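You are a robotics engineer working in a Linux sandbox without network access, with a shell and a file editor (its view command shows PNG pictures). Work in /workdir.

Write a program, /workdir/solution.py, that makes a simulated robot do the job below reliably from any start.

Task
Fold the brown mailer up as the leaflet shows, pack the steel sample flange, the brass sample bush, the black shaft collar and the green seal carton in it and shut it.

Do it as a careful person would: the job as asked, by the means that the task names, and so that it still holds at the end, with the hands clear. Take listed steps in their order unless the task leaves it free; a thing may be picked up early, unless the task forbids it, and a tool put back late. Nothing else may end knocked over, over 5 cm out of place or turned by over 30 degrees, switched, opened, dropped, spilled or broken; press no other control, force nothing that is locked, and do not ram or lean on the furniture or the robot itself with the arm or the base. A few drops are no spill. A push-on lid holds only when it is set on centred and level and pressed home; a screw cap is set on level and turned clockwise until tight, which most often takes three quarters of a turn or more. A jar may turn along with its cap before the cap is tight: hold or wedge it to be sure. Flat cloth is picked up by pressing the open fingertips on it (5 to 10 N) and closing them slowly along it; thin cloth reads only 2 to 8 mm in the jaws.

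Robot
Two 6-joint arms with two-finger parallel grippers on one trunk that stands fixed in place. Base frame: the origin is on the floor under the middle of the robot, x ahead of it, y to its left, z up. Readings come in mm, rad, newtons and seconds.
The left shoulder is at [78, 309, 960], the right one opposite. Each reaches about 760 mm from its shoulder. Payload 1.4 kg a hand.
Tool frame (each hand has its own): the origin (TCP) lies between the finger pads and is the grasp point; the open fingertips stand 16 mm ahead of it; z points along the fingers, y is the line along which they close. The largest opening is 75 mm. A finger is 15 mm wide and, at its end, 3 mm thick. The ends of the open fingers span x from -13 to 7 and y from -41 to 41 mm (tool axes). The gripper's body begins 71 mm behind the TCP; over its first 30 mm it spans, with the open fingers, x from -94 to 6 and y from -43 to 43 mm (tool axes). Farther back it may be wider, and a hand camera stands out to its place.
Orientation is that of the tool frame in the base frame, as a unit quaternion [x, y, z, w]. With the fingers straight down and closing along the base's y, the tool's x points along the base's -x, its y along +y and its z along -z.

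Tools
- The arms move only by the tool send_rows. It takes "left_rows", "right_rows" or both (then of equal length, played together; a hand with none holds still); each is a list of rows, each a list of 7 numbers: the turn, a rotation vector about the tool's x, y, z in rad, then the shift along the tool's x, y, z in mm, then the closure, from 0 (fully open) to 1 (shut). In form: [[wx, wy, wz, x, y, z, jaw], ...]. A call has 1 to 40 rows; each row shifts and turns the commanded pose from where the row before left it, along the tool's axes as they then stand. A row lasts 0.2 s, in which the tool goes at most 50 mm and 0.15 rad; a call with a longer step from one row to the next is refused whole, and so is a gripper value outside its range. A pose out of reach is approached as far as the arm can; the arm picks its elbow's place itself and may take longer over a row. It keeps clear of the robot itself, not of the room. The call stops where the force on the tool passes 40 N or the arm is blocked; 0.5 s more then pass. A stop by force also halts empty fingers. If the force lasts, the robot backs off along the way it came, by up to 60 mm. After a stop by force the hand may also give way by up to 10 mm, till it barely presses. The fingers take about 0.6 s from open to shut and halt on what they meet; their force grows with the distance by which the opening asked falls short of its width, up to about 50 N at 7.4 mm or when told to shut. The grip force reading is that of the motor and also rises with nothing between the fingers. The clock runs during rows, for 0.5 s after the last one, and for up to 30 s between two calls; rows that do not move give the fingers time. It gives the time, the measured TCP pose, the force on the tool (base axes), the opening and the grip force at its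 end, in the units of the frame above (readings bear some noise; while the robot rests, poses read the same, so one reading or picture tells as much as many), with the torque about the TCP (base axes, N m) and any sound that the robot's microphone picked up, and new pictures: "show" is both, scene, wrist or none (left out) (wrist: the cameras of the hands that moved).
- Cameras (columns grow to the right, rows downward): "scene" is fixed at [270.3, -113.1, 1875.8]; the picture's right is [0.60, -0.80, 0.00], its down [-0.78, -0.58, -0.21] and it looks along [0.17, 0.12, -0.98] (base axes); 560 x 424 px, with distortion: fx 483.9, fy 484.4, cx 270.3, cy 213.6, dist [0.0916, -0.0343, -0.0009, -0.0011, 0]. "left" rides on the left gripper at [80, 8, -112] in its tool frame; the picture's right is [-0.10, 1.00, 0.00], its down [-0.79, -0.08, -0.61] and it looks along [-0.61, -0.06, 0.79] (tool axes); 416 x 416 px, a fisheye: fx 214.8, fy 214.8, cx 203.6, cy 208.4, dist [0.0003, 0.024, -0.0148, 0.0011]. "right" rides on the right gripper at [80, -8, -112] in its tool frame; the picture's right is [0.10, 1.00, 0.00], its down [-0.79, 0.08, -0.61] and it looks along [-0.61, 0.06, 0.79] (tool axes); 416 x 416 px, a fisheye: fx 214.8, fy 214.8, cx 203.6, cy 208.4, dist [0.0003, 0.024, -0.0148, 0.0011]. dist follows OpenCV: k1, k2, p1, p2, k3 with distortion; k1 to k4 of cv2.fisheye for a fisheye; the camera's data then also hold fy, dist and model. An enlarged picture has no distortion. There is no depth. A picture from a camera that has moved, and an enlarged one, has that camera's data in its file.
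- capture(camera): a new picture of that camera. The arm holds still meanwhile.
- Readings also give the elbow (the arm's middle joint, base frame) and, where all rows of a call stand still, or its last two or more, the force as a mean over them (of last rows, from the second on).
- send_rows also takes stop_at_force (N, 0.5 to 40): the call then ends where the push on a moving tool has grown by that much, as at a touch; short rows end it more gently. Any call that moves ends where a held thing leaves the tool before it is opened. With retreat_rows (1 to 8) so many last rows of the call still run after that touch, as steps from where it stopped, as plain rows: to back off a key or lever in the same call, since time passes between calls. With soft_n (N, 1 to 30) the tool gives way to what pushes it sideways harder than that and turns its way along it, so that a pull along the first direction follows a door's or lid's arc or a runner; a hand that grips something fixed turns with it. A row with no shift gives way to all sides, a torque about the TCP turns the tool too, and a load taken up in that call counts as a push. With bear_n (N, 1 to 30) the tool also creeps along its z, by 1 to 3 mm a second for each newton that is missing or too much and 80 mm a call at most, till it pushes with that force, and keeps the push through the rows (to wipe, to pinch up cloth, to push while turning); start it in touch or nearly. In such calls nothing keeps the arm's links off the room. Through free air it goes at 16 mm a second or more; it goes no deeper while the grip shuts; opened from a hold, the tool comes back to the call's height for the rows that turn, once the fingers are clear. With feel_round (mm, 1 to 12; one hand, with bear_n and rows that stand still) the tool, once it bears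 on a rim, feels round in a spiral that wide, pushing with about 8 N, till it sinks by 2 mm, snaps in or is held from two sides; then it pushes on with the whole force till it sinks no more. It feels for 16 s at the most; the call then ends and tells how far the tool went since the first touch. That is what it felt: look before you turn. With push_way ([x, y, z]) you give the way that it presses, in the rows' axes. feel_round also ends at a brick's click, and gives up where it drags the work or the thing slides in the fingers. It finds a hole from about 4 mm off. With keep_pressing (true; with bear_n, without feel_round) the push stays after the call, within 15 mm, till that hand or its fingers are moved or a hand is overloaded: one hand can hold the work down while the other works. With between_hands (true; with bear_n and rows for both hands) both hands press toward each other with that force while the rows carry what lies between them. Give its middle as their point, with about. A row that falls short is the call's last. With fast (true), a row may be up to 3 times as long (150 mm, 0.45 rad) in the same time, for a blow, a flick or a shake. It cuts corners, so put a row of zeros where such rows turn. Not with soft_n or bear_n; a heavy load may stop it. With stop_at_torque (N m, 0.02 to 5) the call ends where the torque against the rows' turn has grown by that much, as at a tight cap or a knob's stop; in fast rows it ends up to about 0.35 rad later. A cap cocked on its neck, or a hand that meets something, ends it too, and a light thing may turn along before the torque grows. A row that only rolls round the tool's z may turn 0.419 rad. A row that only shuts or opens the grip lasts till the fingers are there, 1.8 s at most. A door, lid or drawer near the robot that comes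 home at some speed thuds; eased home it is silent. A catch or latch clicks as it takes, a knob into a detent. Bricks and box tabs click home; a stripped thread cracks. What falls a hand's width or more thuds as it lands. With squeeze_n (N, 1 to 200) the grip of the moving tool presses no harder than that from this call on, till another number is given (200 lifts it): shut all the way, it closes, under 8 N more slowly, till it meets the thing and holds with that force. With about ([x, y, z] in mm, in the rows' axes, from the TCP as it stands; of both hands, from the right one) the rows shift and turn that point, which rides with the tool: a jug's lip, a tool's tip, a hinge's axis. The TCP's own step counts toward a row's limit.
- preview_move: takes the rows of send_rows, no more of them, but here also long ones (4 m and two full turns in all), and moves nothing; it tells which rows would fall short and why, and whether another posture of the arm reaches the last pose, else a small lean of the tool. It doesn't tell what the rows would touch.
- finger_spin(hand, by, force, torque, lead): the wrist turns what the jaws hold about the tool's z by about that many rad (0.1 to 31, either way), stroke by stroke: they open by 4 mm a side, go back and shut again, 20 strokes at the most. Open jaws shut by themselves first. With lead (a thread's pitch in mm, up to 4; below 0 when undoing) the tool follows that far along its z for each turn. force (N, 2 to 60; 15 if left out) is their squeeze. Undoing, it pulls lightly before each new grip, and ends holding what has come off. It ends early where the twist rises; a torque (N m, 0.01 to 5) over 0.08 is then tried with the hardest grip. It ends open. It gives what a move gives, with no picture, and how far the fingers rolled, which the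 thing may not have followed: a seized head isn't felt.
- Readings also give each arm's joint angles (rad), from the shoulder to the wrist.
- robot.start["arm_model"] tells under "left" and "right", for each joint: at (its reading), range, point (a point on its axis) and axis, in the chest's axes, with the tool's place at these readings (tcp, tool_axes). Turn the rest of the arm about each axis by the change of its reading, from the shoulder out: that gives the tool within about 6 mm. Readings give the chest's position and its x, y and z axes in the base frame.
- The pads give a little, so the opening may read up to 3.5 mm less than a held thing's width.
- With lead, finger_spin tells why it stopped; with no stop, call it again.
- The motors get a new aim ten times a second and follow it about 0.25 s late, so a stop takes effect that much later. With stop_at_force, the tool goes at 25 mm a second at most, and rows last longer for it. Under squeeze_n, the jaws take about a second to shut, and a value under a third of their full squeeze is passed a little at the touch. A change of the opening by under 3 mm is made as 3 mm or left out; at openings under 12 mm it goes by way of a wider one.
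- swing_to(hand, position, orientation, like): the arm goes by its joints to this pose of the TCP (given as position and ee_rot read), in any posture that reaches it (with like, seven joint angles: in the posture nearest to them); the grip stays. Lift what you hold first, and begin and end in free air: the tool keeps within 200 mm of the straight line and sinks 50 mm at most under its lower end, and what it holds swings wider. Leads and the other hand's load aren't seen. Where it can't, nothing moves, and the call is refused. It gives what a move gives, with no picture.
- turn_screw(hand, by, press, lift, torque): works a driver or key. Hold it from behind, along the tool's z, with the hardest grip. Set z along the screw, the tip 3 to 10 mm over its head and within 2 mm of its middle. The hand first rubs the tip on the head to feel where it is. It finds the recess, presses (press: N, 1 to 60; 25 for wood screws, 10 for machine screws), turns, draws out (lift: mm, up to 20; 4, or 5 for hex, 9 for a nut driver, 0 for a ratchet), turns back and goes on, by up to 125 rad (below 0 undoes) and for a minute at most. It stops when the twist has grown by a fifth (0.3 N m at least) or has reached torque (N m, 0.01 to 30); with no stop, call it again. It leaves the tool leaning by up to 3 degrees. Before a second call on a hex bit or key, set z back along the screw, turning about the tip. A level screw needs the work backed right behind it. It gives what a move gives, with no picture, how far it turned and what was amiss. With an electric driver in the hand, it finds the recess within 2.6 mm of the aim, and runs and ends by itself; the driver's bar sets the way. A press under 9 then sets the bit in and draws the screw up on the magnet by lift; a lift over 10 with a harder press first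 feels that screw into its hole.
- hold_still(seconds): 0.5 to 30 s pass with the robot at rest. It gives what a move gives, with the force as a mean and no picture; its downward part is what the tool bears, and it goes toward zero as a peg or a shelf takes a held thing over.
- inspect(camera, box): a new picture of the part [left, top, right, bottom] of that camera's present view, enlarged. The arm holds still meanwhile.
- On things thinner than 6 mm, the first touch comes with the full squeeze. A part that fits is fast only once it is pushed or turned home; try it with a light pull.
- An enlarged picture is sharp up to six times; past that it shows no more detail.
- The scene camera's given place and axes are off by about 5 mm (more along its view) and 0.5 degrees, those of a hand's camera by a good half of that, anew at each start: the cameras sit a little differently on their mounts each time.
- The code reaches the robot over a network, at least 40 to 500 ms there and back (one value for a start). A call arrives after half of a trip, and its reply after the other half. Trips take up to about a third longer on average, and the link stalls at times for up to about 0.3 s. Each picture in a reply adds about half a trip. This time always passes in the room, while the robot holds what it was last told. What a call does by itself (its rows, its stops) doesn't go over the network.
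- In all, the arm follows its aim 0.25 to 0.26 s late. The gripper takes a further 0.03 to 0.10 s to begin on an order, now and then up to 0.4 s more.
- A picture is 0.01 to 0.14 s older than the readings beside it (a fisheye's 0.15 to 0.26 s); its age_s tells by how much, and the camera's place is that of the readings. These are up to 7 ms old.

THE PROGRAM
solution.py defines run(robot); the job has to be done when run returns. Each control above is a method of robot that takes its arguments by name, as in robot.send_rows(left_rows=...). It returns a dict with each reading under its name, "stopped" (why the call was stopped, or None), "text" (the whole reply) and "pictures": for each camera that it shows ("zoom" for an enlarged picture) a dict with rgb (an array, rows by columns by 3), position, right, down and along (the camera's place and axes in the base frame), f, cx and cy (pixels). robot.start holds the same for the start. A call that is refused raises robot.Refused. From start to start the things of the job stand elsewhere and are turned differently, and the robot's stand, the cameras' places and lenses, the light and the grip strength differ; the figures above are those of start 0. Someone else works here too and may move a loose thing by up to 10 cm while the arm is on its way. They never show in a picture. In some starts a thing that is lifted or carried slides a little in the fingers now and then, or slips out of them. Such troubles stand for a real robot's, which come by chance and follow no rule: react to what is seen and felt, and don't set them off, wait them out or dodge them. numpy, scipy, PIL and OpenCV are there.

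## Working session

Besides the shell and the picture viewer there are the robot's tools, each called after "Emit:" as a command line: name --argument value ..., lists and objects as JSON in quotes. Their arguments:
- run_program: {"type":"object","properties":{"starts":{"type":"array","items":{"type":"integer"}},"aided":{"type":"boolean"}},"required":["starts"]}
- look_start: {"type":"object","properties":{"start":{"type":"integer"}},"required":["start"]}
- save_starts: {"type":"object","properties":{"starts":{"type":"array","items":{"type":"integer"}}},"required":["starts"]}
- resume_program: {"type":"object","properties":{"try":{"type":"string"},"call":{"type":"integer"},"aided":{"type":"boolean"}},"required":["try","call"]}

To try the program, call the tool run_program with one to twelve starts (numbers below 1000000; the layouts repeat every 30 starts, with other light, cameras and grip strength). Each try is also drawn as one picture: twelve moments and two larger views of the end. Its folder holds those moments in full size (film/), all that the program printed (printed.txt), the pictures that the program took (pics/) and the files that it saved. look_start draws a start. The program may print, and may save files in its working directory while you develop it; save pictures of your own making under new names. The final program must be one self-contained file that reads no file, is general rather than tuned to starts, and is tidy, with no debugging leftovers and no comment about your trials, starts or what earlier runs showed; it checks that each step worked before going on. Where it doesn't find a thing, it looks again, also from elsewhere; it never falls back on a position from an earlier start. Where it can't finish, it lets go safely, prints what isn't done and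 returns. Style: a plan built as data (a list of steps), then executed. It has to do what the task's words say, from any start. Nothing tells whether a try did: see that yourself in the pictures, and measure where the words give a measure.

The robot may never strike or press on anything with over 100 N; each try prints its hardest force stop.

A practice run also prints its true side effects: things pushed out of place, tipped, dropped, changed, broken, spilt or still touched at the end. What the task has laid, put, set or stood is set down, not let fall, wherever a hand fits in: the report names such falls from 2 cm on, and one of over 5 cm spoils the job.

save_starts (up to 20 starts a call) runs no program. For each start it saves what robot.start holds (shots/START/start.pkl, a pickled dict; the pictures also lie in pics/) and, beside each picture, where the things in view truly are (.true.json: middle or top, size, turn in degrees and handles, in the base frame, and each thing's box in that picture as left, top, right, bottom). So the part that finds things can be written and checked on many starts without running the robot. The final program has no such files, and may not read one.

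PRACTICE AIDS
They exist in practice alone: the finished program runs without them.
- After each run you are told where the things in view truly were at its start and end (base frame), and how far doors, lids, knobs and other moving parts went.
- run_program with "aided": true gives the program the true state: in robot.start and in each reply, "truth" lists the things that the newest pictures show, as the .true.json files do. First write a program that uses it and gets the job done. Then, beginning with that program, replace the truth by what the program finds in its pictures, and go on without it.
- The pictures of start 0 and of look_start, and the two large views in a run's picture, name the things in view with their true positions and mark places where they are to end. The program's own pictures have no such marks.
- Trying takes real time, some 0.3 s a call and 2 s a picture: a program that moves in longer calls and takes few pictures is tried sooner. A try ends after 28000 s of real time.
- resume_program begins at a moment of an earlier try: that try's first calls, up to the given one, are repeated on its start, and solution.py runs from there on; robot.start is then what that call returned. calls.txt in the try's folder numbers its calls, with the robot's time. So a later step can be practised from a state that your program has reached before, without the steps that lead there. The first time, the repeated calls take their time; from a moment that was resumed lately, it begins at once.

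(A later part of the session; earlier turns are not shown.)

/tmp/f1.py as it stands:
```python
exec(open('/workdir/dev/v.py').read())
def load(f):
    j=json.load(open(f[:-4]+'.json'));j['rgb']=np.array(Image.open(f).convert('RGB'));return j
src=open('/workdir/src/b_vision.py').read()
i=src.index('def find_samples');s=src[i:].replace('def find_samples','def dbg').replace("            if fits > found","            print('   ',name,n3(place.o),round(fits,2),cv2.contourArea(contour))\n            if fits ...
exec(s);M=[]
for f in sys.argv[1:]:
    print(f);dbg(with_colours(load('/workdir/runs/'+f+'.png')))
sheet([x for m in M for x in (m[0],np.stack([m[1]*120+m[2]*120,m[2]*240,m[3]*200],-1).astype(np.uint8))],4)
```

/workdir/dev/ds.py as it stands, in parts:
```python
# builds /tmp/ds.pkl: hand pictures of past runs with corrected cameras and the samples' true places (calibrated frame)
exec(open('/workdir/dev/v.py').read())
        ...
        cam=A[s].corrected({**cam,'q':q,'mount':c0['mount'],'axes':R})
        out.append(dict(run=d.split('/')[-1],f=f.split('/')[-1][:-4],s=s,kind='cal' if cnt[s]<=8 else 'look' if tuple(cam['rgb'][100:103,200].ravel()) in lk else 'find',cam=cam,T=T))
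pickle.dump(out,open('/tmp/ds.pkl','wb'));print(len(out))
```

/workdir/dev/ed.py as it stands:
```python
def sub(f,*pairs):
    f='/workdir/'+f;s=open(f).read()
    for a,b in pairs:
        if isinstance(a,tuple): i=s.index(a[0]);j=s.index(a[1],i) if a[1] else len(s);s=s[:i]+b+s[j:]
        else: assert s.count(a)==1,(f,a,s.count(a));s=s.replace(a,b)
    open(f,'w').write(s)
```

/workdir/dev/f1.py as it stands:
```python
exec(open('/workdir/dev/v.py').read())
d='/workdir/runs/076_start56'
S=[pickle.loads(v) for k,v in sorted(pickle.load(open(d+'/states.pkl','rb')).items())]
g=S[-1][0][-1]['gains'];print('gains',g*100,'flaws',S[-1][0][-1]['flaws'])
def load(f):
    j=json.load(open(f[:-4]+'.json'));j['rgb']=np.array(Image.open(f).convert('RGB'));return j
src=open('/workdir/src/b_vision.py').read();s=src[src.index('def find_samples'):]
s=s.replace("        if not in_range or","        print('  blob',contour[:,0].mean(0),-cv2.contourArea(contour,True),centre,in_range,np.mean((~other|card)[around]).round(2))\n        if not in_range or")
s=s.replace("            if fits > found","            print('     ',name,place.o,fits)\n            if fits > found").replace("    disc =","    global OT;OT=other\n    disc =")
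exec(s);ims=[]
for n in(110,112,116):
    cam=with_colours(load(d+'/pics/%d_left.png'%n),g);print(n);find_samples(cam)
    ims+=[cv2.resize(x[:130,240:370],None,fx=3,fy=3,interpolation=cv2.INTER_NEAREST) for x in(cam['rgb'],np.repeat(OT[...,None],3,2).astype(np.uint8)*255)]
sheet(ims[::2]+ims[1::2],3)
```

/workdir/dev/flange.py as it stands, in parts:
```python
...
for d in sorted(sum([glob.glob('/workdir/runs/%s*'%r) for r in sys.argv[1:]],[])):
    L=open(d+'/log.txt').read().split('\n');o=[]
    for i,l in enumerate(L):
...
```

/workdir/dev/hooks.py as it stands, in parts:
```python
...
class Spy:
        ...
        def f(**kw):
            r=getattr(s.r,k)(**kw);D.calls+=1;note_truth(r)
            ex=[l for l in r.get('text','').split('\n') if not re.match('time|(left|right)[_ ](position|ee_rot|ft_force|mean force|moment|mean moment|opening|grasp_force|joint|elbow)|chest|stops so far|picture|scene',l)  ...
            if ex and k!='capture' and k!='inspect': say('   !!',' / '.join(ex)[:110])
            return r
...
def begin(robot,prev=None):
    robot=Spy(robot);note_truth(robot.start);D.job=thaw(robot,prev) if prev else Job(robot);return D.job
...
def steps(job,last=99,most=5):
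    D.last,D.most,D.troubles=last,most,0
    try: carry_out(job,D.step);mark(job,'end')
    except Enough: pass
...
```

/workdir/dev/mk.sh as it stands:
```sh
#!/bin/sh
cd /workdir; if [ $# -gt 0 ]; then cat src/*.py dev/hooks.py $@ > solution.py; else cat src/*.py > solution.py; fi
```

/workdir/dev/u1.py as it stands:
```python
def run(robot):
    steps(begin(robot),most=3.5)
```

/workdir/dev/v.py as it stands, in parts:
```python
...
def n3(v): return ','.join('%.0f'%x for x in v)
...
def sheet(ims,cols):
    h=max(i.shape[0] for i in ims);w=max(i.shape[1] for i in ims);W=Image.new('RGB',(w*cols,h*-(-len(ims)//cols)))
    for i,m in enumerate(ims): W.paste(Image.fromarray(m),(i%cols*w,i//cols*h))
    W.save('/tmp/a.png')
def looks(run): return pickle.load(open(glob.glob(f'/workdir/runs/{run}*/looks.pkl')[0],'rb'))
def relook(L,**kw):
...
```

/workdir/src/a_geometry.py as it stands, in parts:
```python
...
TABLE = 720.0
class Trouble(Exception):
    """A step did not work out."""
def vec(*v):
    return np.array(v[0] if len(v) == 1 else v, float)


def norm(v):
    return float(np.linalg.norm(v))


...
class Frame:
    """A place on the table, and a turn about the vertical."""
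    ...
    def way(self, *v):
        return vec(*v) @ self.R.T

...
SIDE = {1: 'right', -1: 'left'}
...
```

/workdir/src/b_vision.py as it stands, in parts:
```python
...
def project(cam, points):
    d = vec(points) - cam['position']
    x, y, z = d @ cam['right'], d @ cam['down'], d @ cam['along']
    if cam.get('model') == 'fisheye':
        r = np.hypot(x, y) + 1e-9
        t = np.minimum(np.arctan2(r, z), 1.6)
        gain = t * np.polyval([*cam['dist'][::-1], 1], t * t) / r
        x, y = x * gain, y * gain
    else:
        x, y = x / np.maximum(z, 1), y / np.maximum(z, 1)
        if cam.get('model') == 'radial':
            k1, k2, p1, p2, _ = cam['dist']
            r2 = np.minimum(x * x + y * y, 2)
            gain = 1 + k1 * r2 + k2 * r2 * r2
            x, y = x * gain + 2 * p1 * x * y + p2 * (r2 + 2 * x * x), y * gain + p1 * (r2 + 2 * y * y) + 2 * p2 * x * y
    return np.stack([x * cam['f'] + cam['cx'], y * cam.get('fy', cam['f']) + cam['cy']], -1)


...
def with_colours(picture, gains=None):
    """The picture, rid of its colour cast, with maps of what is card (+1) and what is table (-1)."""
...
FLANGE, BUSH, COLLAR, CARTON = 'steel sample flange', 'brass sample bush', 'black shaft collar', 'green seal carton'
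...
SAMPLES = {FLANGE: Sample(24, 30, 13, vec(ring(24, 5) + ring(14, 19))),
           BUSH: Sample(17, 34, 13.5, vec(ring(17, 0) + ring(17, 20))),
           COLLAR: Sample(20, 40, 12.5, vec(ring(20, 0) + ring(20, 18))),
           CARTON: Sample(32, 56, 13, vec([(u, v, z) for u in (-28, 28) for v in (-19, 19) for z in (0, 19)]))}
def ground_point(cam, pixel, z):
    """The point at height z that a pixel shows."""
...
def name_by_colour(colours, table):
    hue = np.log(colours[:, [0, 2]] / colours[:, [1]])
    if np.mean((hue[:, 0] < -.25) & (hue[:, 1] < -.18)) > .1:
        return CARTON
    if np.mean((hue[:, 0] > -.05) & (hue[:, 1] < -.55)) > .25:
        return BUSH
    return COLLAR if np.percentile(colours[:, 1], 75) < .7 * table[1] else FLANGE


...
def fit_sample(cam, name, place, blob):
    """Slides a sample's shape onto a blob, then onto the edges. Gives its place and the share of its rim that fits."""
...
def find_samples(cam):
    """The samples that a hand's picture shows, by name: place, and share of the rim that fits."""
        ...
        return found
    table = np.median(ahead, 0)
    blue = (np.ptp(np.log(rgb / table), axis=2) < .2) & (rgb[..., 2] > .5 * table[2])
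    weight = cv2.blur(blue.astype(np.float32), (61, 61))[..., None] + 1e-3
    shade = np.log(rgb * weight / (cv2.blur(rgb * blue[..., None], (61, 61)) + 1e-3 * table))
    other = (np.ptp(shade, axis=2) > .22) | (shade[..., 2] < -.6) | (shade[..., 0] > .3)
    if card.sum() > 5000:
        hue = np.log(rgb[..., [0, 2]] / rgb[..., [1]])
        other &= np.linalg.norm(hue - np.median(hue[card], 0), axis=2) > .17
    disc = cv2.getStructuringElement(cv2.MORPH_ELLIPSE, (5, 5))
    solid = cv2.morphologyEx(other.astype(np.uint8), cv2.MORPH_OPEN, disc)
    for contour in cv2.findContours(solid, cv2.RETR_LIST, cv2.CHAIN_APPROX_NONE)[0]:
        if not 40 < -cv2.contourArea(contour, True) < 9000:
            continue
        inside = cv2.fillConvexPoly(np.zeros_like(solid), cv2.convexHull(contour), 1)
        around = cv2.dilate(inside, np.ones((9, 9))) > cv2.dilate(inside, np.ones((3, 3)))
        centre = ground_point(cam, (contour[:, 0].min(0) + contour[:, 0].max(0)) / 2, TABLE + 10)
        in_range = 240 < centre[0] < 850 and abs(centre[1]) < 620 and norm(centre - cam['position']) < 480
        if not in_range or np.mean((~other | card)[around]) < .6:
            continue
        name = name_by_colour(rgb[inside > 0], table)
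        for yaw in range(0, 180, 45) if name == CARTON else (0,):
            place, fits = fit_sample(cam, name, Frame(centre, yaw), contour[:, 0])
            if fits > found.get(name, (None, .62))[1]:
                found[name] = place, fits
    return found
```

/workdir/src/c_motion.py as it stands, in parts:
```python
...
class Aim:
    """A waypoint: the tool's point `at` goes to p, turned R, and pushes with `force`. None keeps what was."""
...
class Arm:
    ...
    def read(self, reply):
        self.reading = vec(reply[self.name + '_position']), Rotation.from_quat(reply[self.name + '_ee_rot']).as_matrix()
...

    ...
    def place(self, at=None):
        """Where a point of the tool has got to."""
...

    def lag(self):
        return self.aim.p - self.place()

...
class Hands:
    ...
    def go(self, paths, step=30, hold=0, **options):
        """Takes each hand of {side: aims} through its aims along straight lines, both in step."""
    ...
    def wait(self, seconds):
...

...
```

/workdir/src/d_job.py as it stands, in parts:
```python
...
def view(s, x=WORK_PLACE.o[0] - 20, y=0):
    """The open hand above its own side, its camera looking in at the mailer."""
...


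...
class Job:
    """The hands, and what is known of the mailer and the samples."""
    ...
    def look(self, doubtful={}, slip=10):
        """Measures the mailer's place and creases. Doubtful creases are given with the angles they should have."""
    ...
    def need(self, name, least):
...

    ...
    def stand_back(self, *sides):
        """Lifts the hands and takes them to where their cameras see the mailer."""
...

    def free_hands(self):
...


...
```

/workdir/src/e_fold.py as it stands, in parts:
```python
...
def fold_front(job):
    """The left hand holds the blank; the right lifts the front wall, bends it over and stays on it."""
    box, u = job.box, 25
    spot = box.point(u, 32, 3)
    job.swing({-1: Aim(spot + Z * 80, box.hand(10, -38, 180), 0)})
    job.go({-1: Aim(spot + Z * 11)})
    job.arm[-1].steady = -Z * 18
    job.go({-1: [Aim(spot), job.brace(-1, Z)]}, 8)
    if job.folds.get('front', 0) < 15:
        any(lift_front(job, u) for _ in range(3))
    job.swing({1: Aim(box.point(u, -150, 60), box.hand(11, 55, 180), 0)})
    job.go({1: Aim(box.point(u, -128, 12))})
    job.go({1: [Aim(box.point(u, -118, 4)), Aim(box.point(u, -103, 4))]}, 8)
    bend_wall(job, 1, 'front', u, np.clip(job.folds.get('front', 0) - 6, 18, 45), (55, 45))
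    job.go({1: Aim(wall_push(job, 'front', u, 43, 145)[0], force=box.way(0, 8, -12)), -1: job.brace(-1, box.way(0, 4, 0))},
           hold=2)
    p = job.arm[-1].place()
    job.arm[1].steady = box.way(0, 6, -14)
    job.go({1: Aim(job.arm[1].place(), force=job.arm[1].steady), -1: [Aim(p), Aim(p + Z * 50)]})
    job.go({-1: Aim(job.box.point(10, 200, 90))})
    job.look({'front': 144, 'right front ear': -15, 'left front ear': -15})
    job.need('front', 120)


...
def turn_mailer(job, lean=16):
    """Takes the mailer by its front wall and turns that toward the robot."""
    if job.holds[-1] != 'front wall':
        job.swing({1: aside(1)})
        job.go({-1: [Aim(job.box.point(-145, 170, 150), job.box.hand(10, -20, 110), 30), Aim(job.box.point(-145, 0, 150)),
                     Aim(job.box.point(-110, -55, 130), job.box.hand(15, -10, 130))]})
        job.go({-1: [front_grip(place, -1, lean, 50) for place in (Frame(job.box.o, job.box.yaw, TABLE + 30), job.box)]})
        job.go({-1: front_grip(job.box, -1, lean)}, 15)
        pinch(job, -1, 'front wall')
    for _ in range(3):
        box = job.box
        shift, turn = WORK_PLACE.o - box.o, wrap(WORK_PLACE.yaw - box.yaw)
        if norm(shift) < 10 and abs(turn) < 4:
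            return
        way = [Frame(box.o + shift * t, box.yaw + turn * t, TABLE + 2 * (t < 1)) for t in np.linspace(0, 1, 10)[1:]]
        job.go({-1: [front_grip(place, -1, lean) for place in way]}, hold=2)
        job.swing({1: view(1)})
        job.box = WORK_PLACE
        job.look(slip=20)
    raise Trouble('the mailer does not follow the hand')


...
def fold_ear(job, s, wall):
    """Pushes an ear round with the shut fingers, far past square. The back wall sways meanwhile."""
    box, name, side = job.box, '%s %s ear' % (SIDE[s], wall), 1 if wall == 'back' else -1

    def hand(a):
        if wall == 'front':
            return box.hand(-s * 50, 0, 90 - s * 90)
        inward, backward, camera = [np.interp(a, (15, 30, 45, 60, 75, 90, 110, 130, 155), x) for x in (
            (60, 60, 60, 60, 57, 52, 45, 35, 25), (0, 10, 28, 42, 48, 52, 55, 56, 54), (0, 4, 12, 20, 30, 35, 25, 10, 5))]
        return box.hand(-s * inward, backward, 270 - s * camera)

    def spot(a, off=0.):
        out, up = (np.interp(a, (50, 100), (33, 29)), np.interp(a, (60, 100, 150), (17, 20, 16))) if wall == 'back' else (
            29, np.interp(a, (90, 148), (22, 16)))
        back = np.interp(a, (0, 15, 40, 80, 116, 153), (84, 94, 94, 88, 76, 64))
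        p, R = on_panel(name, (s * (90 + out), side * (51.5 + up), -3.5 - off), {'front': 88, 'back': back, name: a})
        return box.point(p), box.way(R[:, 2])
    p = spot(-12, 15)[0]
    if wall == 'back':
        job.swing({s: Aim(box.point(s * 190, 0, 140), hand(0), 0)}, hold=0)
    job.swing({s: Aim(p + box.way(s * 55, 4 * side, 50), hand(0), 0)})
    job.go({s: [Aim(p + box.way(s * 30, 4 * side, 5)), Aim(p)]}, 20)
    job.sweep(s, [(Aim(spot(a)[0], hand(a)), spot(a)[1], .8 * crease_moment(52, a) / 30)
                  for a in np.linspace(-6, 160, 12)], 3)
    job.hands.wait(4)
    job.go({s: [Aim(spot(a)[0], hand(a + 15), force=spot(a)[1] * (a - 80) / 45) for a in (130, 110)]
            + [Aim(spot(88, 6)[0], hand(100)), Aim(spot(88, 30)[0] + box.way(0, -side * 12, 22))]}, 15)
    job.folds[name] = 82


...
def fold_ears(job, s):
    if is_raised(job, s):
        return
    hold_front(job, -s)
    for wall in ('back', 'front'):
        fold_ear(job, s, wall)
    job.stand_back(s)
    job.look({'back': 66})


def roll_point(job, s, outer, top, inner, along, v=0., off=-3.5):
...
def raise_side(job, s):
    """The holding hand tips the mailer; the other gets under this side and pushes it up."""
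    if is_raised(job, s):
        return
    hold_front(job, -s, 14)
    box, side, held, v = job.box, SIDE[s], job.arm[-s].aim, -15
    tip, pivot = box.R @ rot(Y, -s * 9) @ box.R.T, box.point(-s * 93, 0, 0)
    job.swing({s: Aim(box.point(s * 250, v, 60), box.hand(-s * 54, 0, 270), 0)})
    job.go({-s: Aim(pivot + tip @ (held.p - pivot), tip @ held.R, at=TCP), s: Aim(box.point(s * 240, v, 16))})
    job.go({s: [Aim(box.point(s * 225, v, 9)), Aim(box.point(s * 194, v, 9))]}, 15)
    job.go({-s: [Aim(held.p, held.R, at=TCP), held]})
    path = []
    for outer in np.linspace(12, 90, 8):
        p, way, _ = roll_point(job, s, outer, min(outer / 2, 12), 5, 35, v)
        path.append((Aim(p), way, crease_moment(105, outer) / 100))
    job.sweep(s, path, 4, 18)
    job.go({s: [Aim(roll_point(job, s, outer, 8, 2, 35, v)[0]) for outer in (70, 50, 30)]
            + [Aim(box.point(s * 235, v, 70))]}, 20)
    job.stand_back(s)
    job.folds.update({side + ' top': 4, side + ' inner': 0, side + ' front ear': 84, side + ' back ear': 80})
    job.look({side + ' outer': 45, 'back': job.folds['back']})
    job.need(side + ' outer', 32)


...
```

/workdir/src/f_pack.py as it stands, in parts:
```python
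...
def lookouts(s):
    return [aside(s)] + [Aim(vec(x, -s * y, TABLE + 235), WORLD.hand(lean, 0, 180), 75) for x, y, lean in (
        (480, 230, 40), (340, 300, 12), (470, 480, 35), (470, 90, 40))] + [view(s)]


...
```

```bash
cd /workdir && grep -n 'def fit_mailer' -B2 -A32 src/b_vision.py; cat > dev/e1.py <<'E'
exec(open('/workdir/dev/v.py').read())
from multiprocessing import Pool
def one(d):
    try: LL=pickle.load(open(d+'/looks.pkl','rb'))
    except Exception: return ''
    o=d[-11:].split('/')[-1].replace('_start','.');t=open(d+'/log.txt').read()
    for L,side in zip([L for L in LL if L[3]=={'back':66}],('right','left')):
        c,cams,before,doubt,ang,tb,res=L;job=Job.__new__(Job);job.box=Frame(*before[:2]);job.folds=dict(before[2]);cs=dict(zip((1,-1),[with_colours(c,c['gains']) for c in cams]))
        class H: picture=staticmethod(lambda s:cs[s])
        job.hands=H;n=[side+' front ear',side+' back ear'];job.look({'back':66,n[0]:85,n[1]:85})
        o+=' | '+' '.join('%.0f(%.0f)'%(job.folds[k],ang[k]) for k in n+['back'])
    return o
print(*Pool(2).map(one,sorted(glob.glob('/workdir/runs/07[36]_*'))),sep='\n')
E
time python3 dev/e1.py
```

```text
160-
161-
162:def fit_mailer(cams, box, folds, doubtful, slip):
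163-    """Fits the mailer's place and creases, first searching widely for the angles of the doubtful ones."""
164-    spread = {name: 12 if name in doubtful else 4 for name in folds}
165-    fit = fit_outline(cams, box, folds, (slip, slip / 3), spread, (1, .2), (slip + 6, slip, 5))
166-    box, folds = fit.box, fit.folds
167-    for name in doubtful:
168-        angles = folds[name] + np.arange(-100, 61, 10)
169-        folds[name] = max(angles[angles > -15], key=lambda a: sum(
170-            agreement(cam, box, {**folds, name: a}) for cam in fit.cams) - 2 * abs(a - folds[name]))
171-    return fit_outline(cams, box, folds, (5, 2), spread, (1, .2), (9, 5, 3, 3))
172-
173-
174-def aimed_at_blank(cam, box):
175-    """The camera turned so that the flat blank falls roughly where the picture has it."""
176-    mask = card_mask(cam, box, {}).astype(np.float32)
177-    pattern = 2 * mask - cv2.dilate(mask, np.ones((15, 15)))
178-    score = cv2.matchTemplate(np.pad(cam['sign'], 45), pattern, cv2.TM_CCORR)
179-    dx, dy = np.subtract(cv2.minMaxLoc(score)[3], 45) / cam['f']
180-    return moved_camera(cam, 0, turn_by(cam['right'] * dy - cam['down'] * dx))
181-
182-
183-def find_blank(cams):
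184-    """Searches the whole table for the flat blank."""
185-    cell = 4
186-    xs, ys = np.meshgrid(np.arange(-40, 920, cell), np.arange(-560, 560, cell))
187-    ground = np.stack([xs, ys, np.full(xs.shape, TABLE + 3)], -1)
188-    plan = sum(cv2.remap(c['sign'], project(c, ground).astype(np.float32), None, cv2.INTER_LINEAR) for c in cams)
189-    best = (-np.inf,)
190-    for yaw in range(-180, 180, 4):
191-        mask = np.zeros((141, 141), np.float32)
192-        for panel in PANELS.values():
193-            cv2.fillPoly(mask, [np.round(panel.outline @ rot(Z, yaw)[:2, :2].T / cell + 70).astype(np.int32)], 1)
194-        score = cv2.matchTemplate(plan, 2 * mask - cv2.dilate(mask, np.ones((11, 11))), cv2.TM_CCORR)
073.33 | 83(94) 76(80) 64(64) | 83(94) 89(90) 66(66)
073.34
073.35 | 84(95) 83(82) 61(63) | 85(94) 91(90) 63(64)
073.36 | 85(94) 79(82) 64(64) | 84(94) 92(90) 68(69)
073.38 | 84(94) 75(81) 64(65) | 85(94) 94(93) 66(68)
073.39 | 84(94) 94(97) 67(68) | 85(94) 94(93) 66(66)
073.41 | 85(94) 94(96) 64(65) | 84(94) 92(92) 66(67)
073.49 | 85(94) 74(78) 63(65) | 87(94) 94(93) 66(67)
073.50 | 85(94) 100(100) 70(71) | 85(94) 94(94) 68(68)
073.52 | 83(94) 80(82) 65(65) | 85(94) 95(94) 66(67)
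073.84 | 83(93) 75(82) 64(64) | 84(94) 96(96) 64(64)
073.87 | 84(94) 88(95) 69(68) | 84(94) 93(93) 65(66)
076.53 | 86(85) 80(73) 66(64) | 85(94) 93(90) 67(68)
076.55 | 84(94) 78(79) 60(64) | 85(94) 88(89) 64(65)

076.58 | 86(93) 75(74) 66(64) | 85(94) 91(91) 67(67)
076.59 | 85(38) 100(100) 73(72) | 84(94) 92(93) 66(66)
076.60 | 85(94) 99(99) 67(69) | 90(94) 92(93) 66(67)
076.64 | 84(94) 81(81) 63(64) | 83(94) 91(91) 63(64)
076.67 | 85(92) 98(100) 73(73) | 85(94) 91(92) 68(68)
076.70 | 83(94) 95(96) 69(70) | 83(94) 93(91) 66(66)
076.71 | 85(94) 96(97) 65(67) | 85(94) 90(91) 64(65)
076.75 | 84(94) 78(78) 63(63) | 82(94) 88(89) 65(66)
076.97 | 85(94) 74(80) 64(64) | 85(94) 92(91) 66(67)
real	0m36.671s
user	1m4.633s
sys	0m5.267s
```

```bash
cd /workdir && python3 - <<'E'
import re,glob,numpy as np
O={}
for d in sorted(glob.glob('runs/07[236]_*')+glob.glob('runs/069_*')):
    t=open(d+'/log.txt').read();P=re.split(r'(?m)^== ',t)
    for st,h in(('10','R'),('11','L')):
        for p in [p for p in P if re.match(r'c\d+ t\d+ %s fold'%st,p)]:
            L=re.findall(r'(?m)^c(\d+) %s (\S+) e(\S+) '%h,p);k=0
            for a,b in zip(L,L[1:]):
                if int(b[0])-int(a[0])==2 and abs(int(b[1].split(',')[0]))>115 and int(a[1].split(',')[2])<50:
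                    O.setdefault((h,k),[]).append((round(np.linalg.norm([float(x) for x in a[2].split(',')])),d[5:].replace('_start','.')));k+=1
for k,v in O.items(): print(k,len(v),np.median([x for x,_ in v]),sorted(v)[-6:])
E
grep -A22 '10 fold the right' runs/076_start53/log.txt | cut -c1-110;  grep -A14 '10 fold the right' runs/073_start36/log.txt | cut -c1-110
```

```text
('R', 0) 43 7.0 [(9, '072.45'), (9, '072.46'), (9, '073.33'), (9, '073.36'), (10, '076.55'), (10, '076.75')]
('R', 1) 43 3.0 [(5, '076.58'), (5, '076.60'), (5, '076.71'), (5, '076.75'), (10, '076.53'), (20, '076.59')]
('L', 0) 43 2.0 [(4, '076.64'), (4, '076.70'), (5, '069.29'), (5, '073.36'), (5, '073.41'), (6, '076.59')]
('L', 1) 43 2.0 [(4, '072.47'), (4, '073.41'), (4, '073.49'), (4, '073.52'), (5, '073.35'), (5, '076.64')]
== c191 t404 10 fold the right ears in
c192 L -57,-55,32 e-4,-3,-3 F4,1,9 op2 lo=5 @394,8,-90,5
   look c194 err 1,-2,-0.7 fw 88(87)
c195 R 189,-1,142 e-1,-1,2 F-1,-2,0
c196 R 175,83,68 e2,-1,2 F0,-2,0
c197 R 119,78,14 e1,-1,-2 F-0,2,-2
c198 R 124,52,15 e2,11,-3 F2,4,-2 rbe=2 @389,7,-92,4
c199 R 102,17,17 e-2,-7,-2 F2,2,-1 rbe=66 @387,8,-93,3
c200 R 84,26,23 e2,-3,-3 F1,0,-4 fw=90 bw=65 rbe=87 @391,12,-90,4
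c201 R 65,42,16 e1,-4,-6 F1,-4,2 lo=3 bw=53 rbe=126 @396,17,-88,3
c203 R 127,13,44 e1,0,-1 F-1,0,-3 rbe=73 @394,17,-89,3
c204 R 170,-81,73 e1,1,0 F0,1,-2 bw=64
c205 R 116,-77,21 e1,1,-2 F-0,-1,0
c206 R 116,-40,23 e-2,5,-0 F-1,-3,-1 rfe=20
c207 R 104,-28,23 e-0,-1,-1 F1,-1,0 rfe=48
c208 R 85,-32,16 e3,-9,-6 F4,-0,1 rfe=86
c209 R 71,-41,12 e7,-3,-6 F2,2,-2 rfe=146 @393,18,-90,2
c211 R 125,-12,46 e-1,0,-0 F-1,-1,-2 rfe=85
c212 R 124,-14,129 e-2,-2,-1 F0,-0,-1
   look c215 err -1,-0,0.4 bw 66(64)
== c215 t456 11 fold the left ears in
c216 L -51,-54,31 e-1,0,2 F-0,2,-0 op24 @393,18,-89,0
c217 L -86,-55,106 e-0,1,1 F1,-0,-1 op24
== c184 t411 10 fold the right ears in
c185 L -56,-54,33 e-3,-2,-2 F4,1,12 op2 lo=3 @395,3,-90,3
   look c187 err -4,-2,0.6 fw 88(88)
c188 R 189,0,142 e-1,0,2 F1,0,-0
c189 R 173,85,66 e-0,1,1 F-1,0,-0
c190 R 118,77,12 e-0,-3,-3 F1,4,-2
c191 R 120,38,16 e-2,-2,-1 F0,3,-1 rbe=39
c192 R 103,23,19 e-2,-1,-1 F1,2,-0 rbe=74
c193 R 83,25,21 e1,-3,-5 F2,-0,-2 rbe=98 bw=62
c194 R 63,41,15 e-1,-5,-7 F1,-3,1 rbe=143 bw=52 @396,6,-89,3
c196 R 125,13,45 e-1,0,0 F-1,1,-3 rbe=82
c197 R 169,-81,74 e-1,1,1 F-0,-1,-1 bw=64
c198 R 114,-78,22 e0,-0,-0 F1,-2,2
c199 R 116,-44,25 e-2,0,1 F1,-5,2 rfe=20
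c200 R 103,-31,25 e-2,-4,0 F2,-3,0 rfe=63
```

```bash
cd /workdir && python3 - <<'E'
import sys;sys.path.insert(0,'dev')
from ed import sub
sub('src/e_fold.py',("force=box.way(0, 8, -12))","force=box.way(0, 8, -11))"),
("box.way(0, 6, -14)","box.way(0, 5.5, -13)"),
("""        if norm(shift) < 10 and abs(turn) < 4:
            return
""","""        if norm(shift) < 10 and abs(turn) < 4:
            return job.free_hands()
"""),
("    p = spot(-12, 15)[0]\n","    p = spot(-12, 15 if wall == 'back' else 23)[0]\n"),
("""    job.hands.wait(4)
    job.go({s: [Aim(spot(a)[0], hand(a + 15)""","""    job.hands.wait(4)
    followed = norm(job.arm[s].lag()) < 14
    job.go({s: [Aim(spot(a)[0], hand(a + 15)"""),
("""    job.folds[name] = 82
""","""    if not followed:
        raise Trouble('the %s has not gone round with the finger' % name)
    job.folds[name] = 85
"""),
("""    job.stand_back(s)
    job.look({'back': 66})
""","""    job.stand_back(s)
    job.look({'back': 66, SIDE[s] + ' back ear': 85})
    job.need(SIDE[s] + ' back ear', 60)
"""))
sub('src/b_vision.py',("""        other &= np.linalg.norm(hue - np.median(hue[card], 0), axis=2) > .17
""","""        like_card = np.linalg.norm(hue - np.median(hue[card], 0), axis=2) < .17
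        patch = cv2.connectedComponents(like_card.astype(np.uint8))[1]
        other &= ~like_card | (np.bincount(patch.ravel())[patch] < 1200)
"""))
sub('src/f_pack.py',("""        (480, 230, 40), (340, 300, 12), (470, 480, 35), (470, 90, 40))] + [view(s)]""","""        (480, 230, 40), (340, 300, 12), (340, 460, 12), (470, 480, 35), (470, 90, 40))] + [view(s)]"""))
E
python3 dev/f1.py | grep -v blob
sed -i "s/^        out.append(dict(run/        if cnt[s]>8 and tuple(cam['rgb'][100:103,200].ravel()) not in lk: out.append(dict(run/" dev/ds.py; sed -i "s/cam=cam,T=T))/cam=cam,T=T,g=A[s].gains))/" dev/ds.py; python3 dev/ds.py 069 072 073 076
cat > dev/fs2.py <<'E'
exec(open('/workdir/dev/v.py').read())
from multiprocessing import Pool
DS=pickle.load(open('/tmp/ds.pkl','rb'));new=find_samples
src=open('/workdir/bak/src_076/b_vision.py').read();exec(src[src.index('def find_samples'):]);old=find_samples
def one(i):
    d=DS[i];cam=with_colours(d['cam'],d['g'])
    return [{n:(round(f,2),round(min([norm(pl.o[:2]-vec(t)) for t in d['T'].get(n,[])],default=999),1),round(norm(pl.o-cam['position']))) for n,(pl,f) in F(cam).items()} for F in(old,new)]
R=Pool(2).map(one,range(len(DS)))
for n in SAMPLES:
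    print(n,'old',sum(n in a for a,b in R),'new',sum(n in b for a,b in R),'false new',[(DS[i]['run'][1:],DS[i]['f'],b[n]) for i,(a,b) in enumerate(R) if n in b and b[n][1]>14])
    for i,(a,b) in enumerate(R):
        if (n in a)!=(n in b) or n in a and abs(a[n][1]-b[n][1])>1.5: print('   ',DS[i]['run'],DS[i]['f'],a.get(n),b.get(n))
E
time python3 dev/fs2.py
```

```text
gains [ 97.9 100.  100.3] flaws [ 0.4 -0.1  0.3  3.1  3.  -1.1  4.5 -1.6 -5.  -3.8  0.5  1.5  0.2  0.   0. ]
110
      steel sample flange [480.2 321.3 720. ] 1.0
      steel sample flange [366.6 494.  720. ] 0.9791666666666666
      black shaft collar [287.  205.9 720. ] 0.20833333333333334
112
      steel sample flange [480.6 320.7 720. ] 1.0
      steel sample flange [367.2 493.3 720. ] 1.0
      black shaft collar [286.6 205.6 720. ] 0.20833333333333334
116
      steel sample flange [476.8 316.1 720. ] 1.0
      steel sample flange [361.  481.3 720. ] 0.9583333333333334
1197
steel sample flange old 260 new 260 false new [('73_start39', '077_left', (0.77, 15.6, 470))]
brass sample bush old 326 new 316 false new [('69_start40', '100_left', (1.0, 16.7, 437)), ('73_start34', '091_left', (1.0, 16.2, 373)), ('73_start36', '079_left', (1.0, 16.3, 465)), ('73_start36', '082_left', (1.0, 16.4, 465)), ('73_start41', '462_left', (1.0, 14.7, 247)), ('73_start41', '491_left', (1.0, 14.7, 172)), ('76_start64', '092_left', (1.0, 17.7, 420)), ('76_start67', '096_left', (1.0, 15.7, 443)), ('76_start67', '099_left', (1.0, 15.7, 443)), ('76_start70', '098_left', (1.0, 16.6, 437)), ('76_start71', '408_left', (1.0, 16.0, 252)), ('76_start71', '438_left', (1.0, 15.6, 173)), ('76_start75', '110_left', (1.0, 14.8, 483)), ('76_start75', '112_left', (1.0, 15.3, 482))]
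    069_start20 072_left (0.83, 6.2, 288) None
    069_start29 063_right (0.94, 17.5, 482) None
    069_start29 084_right (0.92, 23.7, 486) None
    072_start45 061_right (0.79, 14.9, 481) None
    072_start45 110_left (0.96, 12.0, 486) None
    072_start45 112_left (1.0, 12.0, 486) None
    073_start33 092_left (0.83, 4.7, 307) None
    073_start33 095_left (0.88, 4.5, 307) None
    073_start50 070_left (0.79, 4.4, 300) None
    076_start59 061_right (0.96, 17.7, 485) None
black shaft collar old 242 new 242 false new [('72_start32', '053_right', (1.0, 14.8, 477)), ('72_start32', '055_right', (1.0, 14.7, 478)), ('76_start97', '148_left', (0.65, 303.2, 298))]
green seal carton old 318 new 318 false new [('69_start26', '452_right', (0.98, 18.4, 310)), ('72_start31', '467_right', (0.96, 16.1, 246)), ('72_start42', '506_right', (0.94, 14.4, 321)), ('73_start33', '460_right', (1.0, 15.5, 247)), ('73_start35', '485_right', (0.98, 14.4, 324)), ('73_start84', '467_right', (0.94, 14.5, 293)), ('76_start64', '515_right', (0.79, 122.2, 202))]
real	1m47.314s
user	3m15.447s
sys	0m13.692s
```

```bash
cd /workdir && cat > dev/fs3.py <<'E'
exec(open('/workdir/dev/v.py').read())
from multiprocessing import Pool
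DS=pickle.load(open('/tmp/ds.pkl','rb'))
d='/workdir/runs/076_start56';g=pickle.loads(sorted(pickle.load(open(d+'/states.pkl','rb')).items())[-1][1])[0][-1]['gains']
for n in(110,112,116):
    j=json.load(open(d+'/pics/%d_left.json'%n));j['rgb']=np.array(Image.open(d+'/pics/%d_left.png'%n).convert('RGB'));DS.append(dict(run='076_start56',f=str(n),cam=j,g=g,T={BUSH:[(365,492)],FLANGE:[(476,320)]}))
src=open('/workdir/src/b_vision.py').read();s=src[src.index('def find_samples'):]
s=s[:s.index("        name = name_by")]+"        found[len(found)]=(centre,rgb[inside>0],table,contour[:,0])\n    return found\n";exec(s)
def one(i):
    d=DS[i];o=[]
    for centre,col,table,ct in find_samples(with_colours(d['cam'],d['g'])).values():
        e={n:min(norm(centre[:2]-vec(t)) for t in T) for n,T in d['T'].items()};n=min(e,key=e.get)
        if e[n]<18 and sorted(e.values())[1]>25: o.append((d['run'],d['f'],n,col.astype(np.float16),table,ct,norm(centre-d['cam']['position'])))
    return o
R=sum(Pool(2).map(one,range(len(DS))),[]);pickle.dump(R,open('/tmp/B.pkl','wb'))
E
python3 dev/fs3.py; cat > dev/fs4.py <<'E'
exec(open('/workdir/dev/v.py').read())
R=[r for r in pickle.load(open('/tmp/B.pkl','rb')) if len(r[3])>(r[6]/2500)**-2*1.5]
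def feats(c):
    c=c.astype(float);h=np.log(c[:,[0,2]]/c[:,[1]]);y=h[:,0]>-.05
    return [np.mean(y&(h[:,1]<t)) for t in(-.55,-.45,-.35,-.25)]+[np.mean((h[:,0]>-.08)&(h[:,0]<.07)&(h[:,1]<-.3))]
for n in SAMPLES:
    v=[r for r in R if r[2]==n];F=vec([feats(r[3]) for r in v]);print(n,len(v),'misnamed',[(r[0][1:],r[1],name_by_colour(r[3].astype(float),r[4])[:5],len(r[3]),round(r[6])) for r in v if name_by_colour(r[3].astype(float),r[4])!=n])
    for q in((0,1,5,50) if n==BUSH else (50,95,99,100)): print('  ',q,np.percentile(F,q,0)*100)
for r in R[-6:]: print(r[:3],vec(feats(r[3]))*100)
E
python3 dev/fs4.py
```

```text
steel sample flange 264 misnamed [('72_start32', '093_left', 'black', 3653, 175), ('72_start51', '082_left', 'black', 3653, 198)]
   50 [0. 0. 0. 0. 0.]
   95 [0. 0. 0. 0. 0.]
   99 [0. 0. 0. 0. 0.]
   100 [0.  0.  0.  0.1 0. ]
brass sample bush 339 misnamed [('69_start20', '070_left', 'black', 2728, 356), ('69_start20', '091_left', 'black', 2803, 355), ('69_start30', '121_left', 'black', 2590, 354), ('69_start30', '138_left', 'black', 3696, 346), ('69_start30', '147_left', 'black', 3696, 346), ('69_start30', '155_left', 'black', 3696, 346), ('69_start30', '163_left', 'black', 3696, 349), ('69_start40', '097_left', 'black', 2661, 349), ('72_start48', '079_left', 'black', 2732, 352), ('73_start33', '092_left', 'steel', 747, 298), ('73_start33', '095_left', 'steel', 749, 298), ('73_start35', '113_left', 'black', 2554, 352), ('73_start50', '067_left', 'black', 2588, 356), ('73_start84', '082_left', 'black', 2507, 357), ('76_start64', '068_left', 'black', 2728, 352), ('76_start64', '089_left', 'black', 2728, 354), ('76_start70', '096_left', 'black', 2554, 352), ('76_start71', '082_left', 'black', 3696, 198), ('76_start56', '110', 'steel', 666, 314), ('76_start56',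 '112', 'steel', 675, 314), ('76_start56', '116', 'steel', 340, 395)]
   0 [0. 0. 0. 0. 0.]
   1 [0.  0.  0.  0.3 0. ]
   5 [11.5 18.9 29.9 48.9 14.7]
   50 [59.1 64.9 69.2 73.2 32.8]
black shaft collar 250 misnamed []
   50 [0. 0. 0. 0. 0.]
   95 [0. 0. 0. 0. 0.]
   99 [ 0.   0.   1.6 12.   0. ]
   100 [ 0.   0.   2.7 16.8  0.3]
green seal carton 324 misnamed []
   50 [0. 0. 0. 0. 0.]
   95 [0. 0. 0. 0. 0.]
   99 [0. 0. 0. 0. 0.]
   100 [0. 0. 0. 0. 0.]
('076_start56', '110', 'steel sample flange') [0. 0. 0. 0. 0.]
('076_start56', '110', 'brass sample bush') [11.6 18.3 29.1 50.  36. ]
('076_start56', '112', 'steel sample flange') [0. 0. 0. 0. 0.]
('076_start56', '112', 'brass sample bush') [10.8 19.  32.3 55.3 38.2]
('076_start56', '116', 'steel sample flange') [0. 0. 0. 0. 0.]
('076_start56', '116', 'brass sample bush') [17.4 23.8 30.  38.8 22.9]
```

```bash
cd /workdir && python3 - <<'E'
import sys;sys.path.insert(0,'dev')
from ed import sub
sub('src/b_vision.py',("(hue[:, 1] < -.55)) > .25","(hue[:, 1] < -.42)) > .08"))
E
python3 dev/f1.py | grep -v blob; python3 dev/fs2.py | cut -c1-200; sh dev/mk.sh dev/u1.py; GAP=24 J=.3 timeout 400 python3 dev/dry2.py dev/u1.py 14 | grep -A12 -E '== .* (9|10) ' | cut -c1-110 | head -40
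```

```text
gains [ 97.9 100.  100.3] flaws [ 0.4 -0.1  0.3  3.1  3.  -1.1  4.5 -1.6 -5.  -3.8  0.5  1.5  0.2  0.   0. ]
110
      steel sample flange [480.2 321.3 720. ] 1.0
      brass sample bush [364.3 491.5 720. ] 0.9583333333333334
      black shaft collar [287.  205.9 720. ] 0.20833333333333334
112
      steel sample flange [480.6 320.7 720. ] 1.0
      brass sample bush [364.5 490.9 720. ] 0.9375
      black shaft collar [286.6 205.6 720. ] 0.20833333333333334
116
      steel sample flange [476.8 316.1 720. ] 1.0
      brass sample bush [358.1 476.4 720. ] 0.75
steel sample flange old 260 new 260 false new [('73_start39', '077_left', (0.77, 15.6, 470))]
brass sample bush old 326 new 318 false new [('69_start40', '100_left', (1.0, 16.7, 437)), ('73_start34', '091_left', (1.0, 16.2, 373)), ('73_start36', '079_left', (1.0, 16.3, 465)), ('73_start36', '0
    069_start20 072_left (0.83, 6.2, 288) None
    069_start29 063_right (0.94, 17.5, 482) None
    069_start29 084_right (0.92, 23.7, 486) None
    072_start45 061_right (0.79, 14.9, 481) None
    072_start45 110_left (0.96, 12.0, 486) None
    072_start45 112_left (1.0, 12.0, 486) None
    073_start50 070_left (0.79, 4.4, 300) None
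    076_start59 061_right (0.96, 17.7, 485) None
black shaft collar old 242 new 242 false new [('72_start32', '053_right', (1.0, 14.8, 477)), ('72_start32', '055_right', (1.0, 14.7, 478)), ('76_start97', '148_left', (0.65, 303.2, 298))]
green seal carton old 318 new 318 false new [('69_start26', '452_right', (0.98, 18.4, 310)), ('72_start31', '467_right', (0.96, 16.1, 246)), ('72_start42', '506_right', (0.94, 14.4, 321)), ('73_start3
== c3 t0 9 turn the mailer
  l attempt:46/turn_mailer:182 g198 h99 t33 x220..425 j0.76 l0 m-1  
== c3 t0 10 fold the right ears in
  r fold_ears:233/fold_ear:217 g106 h53 t13 x242..446 j0.29 l0 m99  
  ~r fold_ears:233/fold_ear:211 g226 h99 t24 x236..433 j0.40 l0 m99 r.rfe:22 r.ro:23 r.rt:22 r.ri:21 
== c3 t0 11 fold the left ears in
  l fold_ears:233/fold_ear:217 g106 h55 t13 x242..446 j0.28 l0 m99  
  ~l fold_ears:233/fold_ear:211 g226 h99 t24 x236..433 j0.40 l0 m99 l.lfe:22 l.lo:23 l.lt:22 l.li:21 
== c3 t0 12 raise the left side
== c3 t0 13 raise the right side
== c3 t0 14 roll and lock the right side
  l roll_side:369/hold_wing:284 g250 h99 t95 x448..622 j0.47 l0 m99  
  l hold_wing:285/pinch:148 g250 h99 t96 x452..622 j0.47 l0 m99  
  l roll_side:369/hold_wing:286 g245 h99 t96 x373..622 j0.47 l0 m99  
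== c3 t0 15 roll and lock the left side
```

```bash
cd /workdir && cat > dev/f2.py <<'E'
exec(open('/workdir/dev/v.py').read())
DS=pickle.load(open('/tmp/ds.pkl','rb'))
src=open('/workdir/src/b_vision.py').read();s=src[src.index('def find_samples'):]
s=s.replace("        if not in_range or","        print('  blob',contour[:,0].mean(0),-cv2.contourArea(contour,True),centre,in_range,np.mean((~other|card)[around]).round(2))\n        if not in_range or")
s=s.replace("            if fits > found","            print('     ',name,place.o,fits)\n            if fits > found").replace("    disc =","    global OT;OT=other\n    disc =")
exec(s);ims=[]
for d in DS:
    if (d['run'],d['f']) in(('069_start20','072_left'),('073_start50','070_left')):
        cam=with_colours(d['cam'],d['g']);print(d['run']);find_samples(cam);ims+=[cam['rgb'][:260],np.repeat(OT[:260,:,None],3,2).astype(np.uint8)*255]
sheet(ims,2)
E
python3 dev/f2.py
```

```text
069_start20
  blob [ 24.8 224.2] 69.5 [ 576.2 -379.8  730. ] False 1.0
  blob [198.3 100.5] 1831.0 [463.9 133.2 730. ] True 1.0
      steel sample flange [468.2 132.2 720. ] 0.9375
  blob [387.8  27.7] 2991.0 [435.3 282.2 730. ] True 1.0
      black shaft collar [412.8 292.6 720. ] 0.1875
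  blob [25.5 22.3] 2287.0 [347.7  64.8 730. ] True 0.98
      black shaft collar [337.2  63.3 720. ] 0.125
073_start50
  blob [ 27.3 226.3] 67.5 [ 575.8 -382.2  730. ] False 1.0
  blob [198.5 109.8] 1593.5 [464.8 132.  730. ] True 1.0
      steel sample flange [469.6 130.9 720. ] 0.8958333333333334
  blob [387.8  27.8] 3045.5 [426.7 288.  730. ] True 1.0
      black shaft collar [400.8 293.5 720. ] 0.1875
  blob [25.7 22.1] 2370.0 [336.9  65.9 730. ] True 0.98
      black shaft collar [327.9  65.5 720. ] 0.14583333333333334
```

View /tmp/a.png

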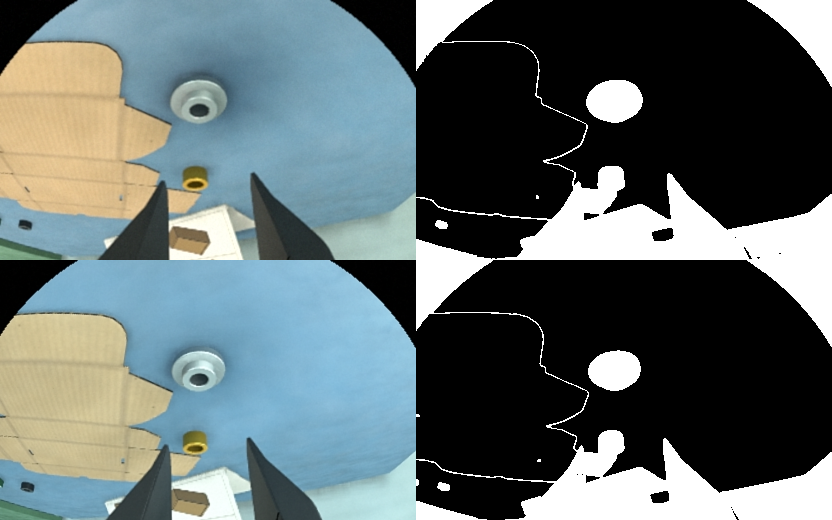

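```bash
cd /workdir && python3 - <<'E'
s=open('src/b_vision.py').read();i=s.index('def find_samples')
s=s[:i]+'''def odd_pixels(cam, table):
    """Maps of what is neither table nor card. Shiny brass can look like card, so the second spares small patches."""
    rgb, card = cam['smooth'], cam['sign'] > 0
    blue = (np.ptp(np.log(rgb / table), axis=2) < .2) & (rgb[..., 2] > .5 * table[2])
    weight = cv2.blur(blue.astype(np.float32), (61, 61))[..., None] + 1e-3
    shade = np.log(rgb * weight / (cv2.blur(rgb * blue[..., None], (61, 61)) + 1e-3 * table))
    odd = (np.ptp(shade, axis=2) > .22) | (shade[..., 2] < -.6) | (shade[..., 0] > .3)
    if card.sum() < 5000:
        return [odd]
    hue = np.log(rgb[..., [0, 2]] / rgb[..., [1]])
    like_card = np.linalg.norm(hue - np.median(hue[card], 0), axis=2) < .17
    patch = cv2.connectedComponents(like_card.astype(np.uint8))[1]
    return [odd & ~like_card, odd & (~like_card | (np.bincount(patch.ravel())[patch] < 1200))]


def blobs(cam, odd):
    """Outline, inside and place of each blob in such a map that stands free on the table."""
    solid = cv2.morphologyEx(odd.astype(np.uint8), cv2.MORPH_OPEN, cv2.getStructuringElement(cv2.MORPH_ELLIPSE, (5, 5)))
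    for contour in cv2.findContours(solid, cv2.RETR_LIST, cv2.CHAIN_APPROX_NONE)[0]:
        if 40 < -cv2.contourArea(contour, True) < 9000:
            inside = cv2.fillConvexPoly(np.zeros_like(solid), cv2.convexHull(contour), 1)
            around = cv2.dilate(inside, np.ones((9, 9))) > cv2.dilate(inside, np.ones((3, 3)))
            centre = ground_point(cam, (contour[:, 0].min(0) + contour[:, 0].max(0)) / 2, TABLE + 10)
            in_range = 240 < centre[0] < 850 and abs(centre[1]) < 620 and norm(centre - cam['position']) < 480
            if in_range and np.mean((~odd | (cam['sign'] > 0))[around]) >= .6:
                yield contour[:, 0], inside > 0, centre


def find_samples(cam):
    """The samples that a hand's picture shows, by name: place, and share of the rim that fits."""
    ahead, found = cam['smooth'][:190][cam['sign'][:190] < 0], {}
    if len(ahead) < 500:
        return found
    table = np.median(ahead, 0)
    for odd in odd_pixels(cam, table):
        for outline, inside, centre in blobs(cam, odd):
            name = name_by_colour(cam['smooth'][inside], table)
            for yaw in range(0, 180, 45) if name == CARTON else (0,):
                place, fits = fit_sample(cam, name, Frame(centre, yaw), outline)
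                if fits > found.get(name, (None, .62))[1]:
                    found[name] = place, fits
    return found
'''
open('src/b_vision.py','w').write(s)
E
time python3 dev/fs2.py | cut -c1-200; cat > dev/f1.py <<'E'
exec(open('/workdir/dev/v.py').read())
d='/workdir/runs/076_start56';g=pickle.loads(sorted(pickle.load(open(d+'/states.pkl','rb')).items())[-1][1])[0][-1]['gains']
for n in(110,112,116):
    j=json.load(open(d+'/pics/%d_left.json'%n));j['rgb']=np.array(Image.open(d+'/pics/%d_left.png'%n).convert('RGB'))
    print(n,{k:(n3(p.o),round(f,2)) for k,(p,f) in find_samples(with_colours(j,g)).items()})
E
python3 dev/f1.py
```

```text
steel sample flange old 260 new 260 false new [('73_start39', '077_left', (0.77, 15.6, 470))]
brass sample bush old 326 new 326 false new [('69_start29', '063_right', (0.94, 17.5, 482)), ('69_start29', '084_right', (0.92, 23.7, 486)), ('69_start40', '100_left', (1.0, 16.8, 437)), ('72_start45'
black shaft collar old 242 new 242 false new [('72_start32', '053_right', (1.0, 14.8, 477)), ('72_start32', '055_right', (1.0, 14.7, 478)), ('76_start97', '148_left', (0.65, 303.2, 298))]
green seal carton old 318 new 318 false new [('69_start26', '452_right', (0.98, 18.4, 310)), ('72_start31', '467_right', (0.96, 16.1, 246)), ('72_start42', '506_right', (0.94, 14.4, 321)), ('73_start3
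110 {'steel sample flange': ('480,321,720', 1.0), 'brass sample bush': ('364,492,720', 0.96)}
112 {'steel sample flange': ('481,321,720', 1.0), 'brass sample bush': ('364,491,720', 0.94)}
116 {'steel sample flange': ('477,316,720', 1.0), 'brass sample bush': ('358,476,720', 0.75)}
real	2m2.765s
user	3m41.297s
sys	0m14.157s
```

```bash
cd /workdir && cat > dev/u2.py <<'E'
def run(robot):
    steps(begin(robot,'076_start59'),last=14,most=2.5)
E
sh dev/mk.sh dev/u2.py
```

```text
(no output)
```

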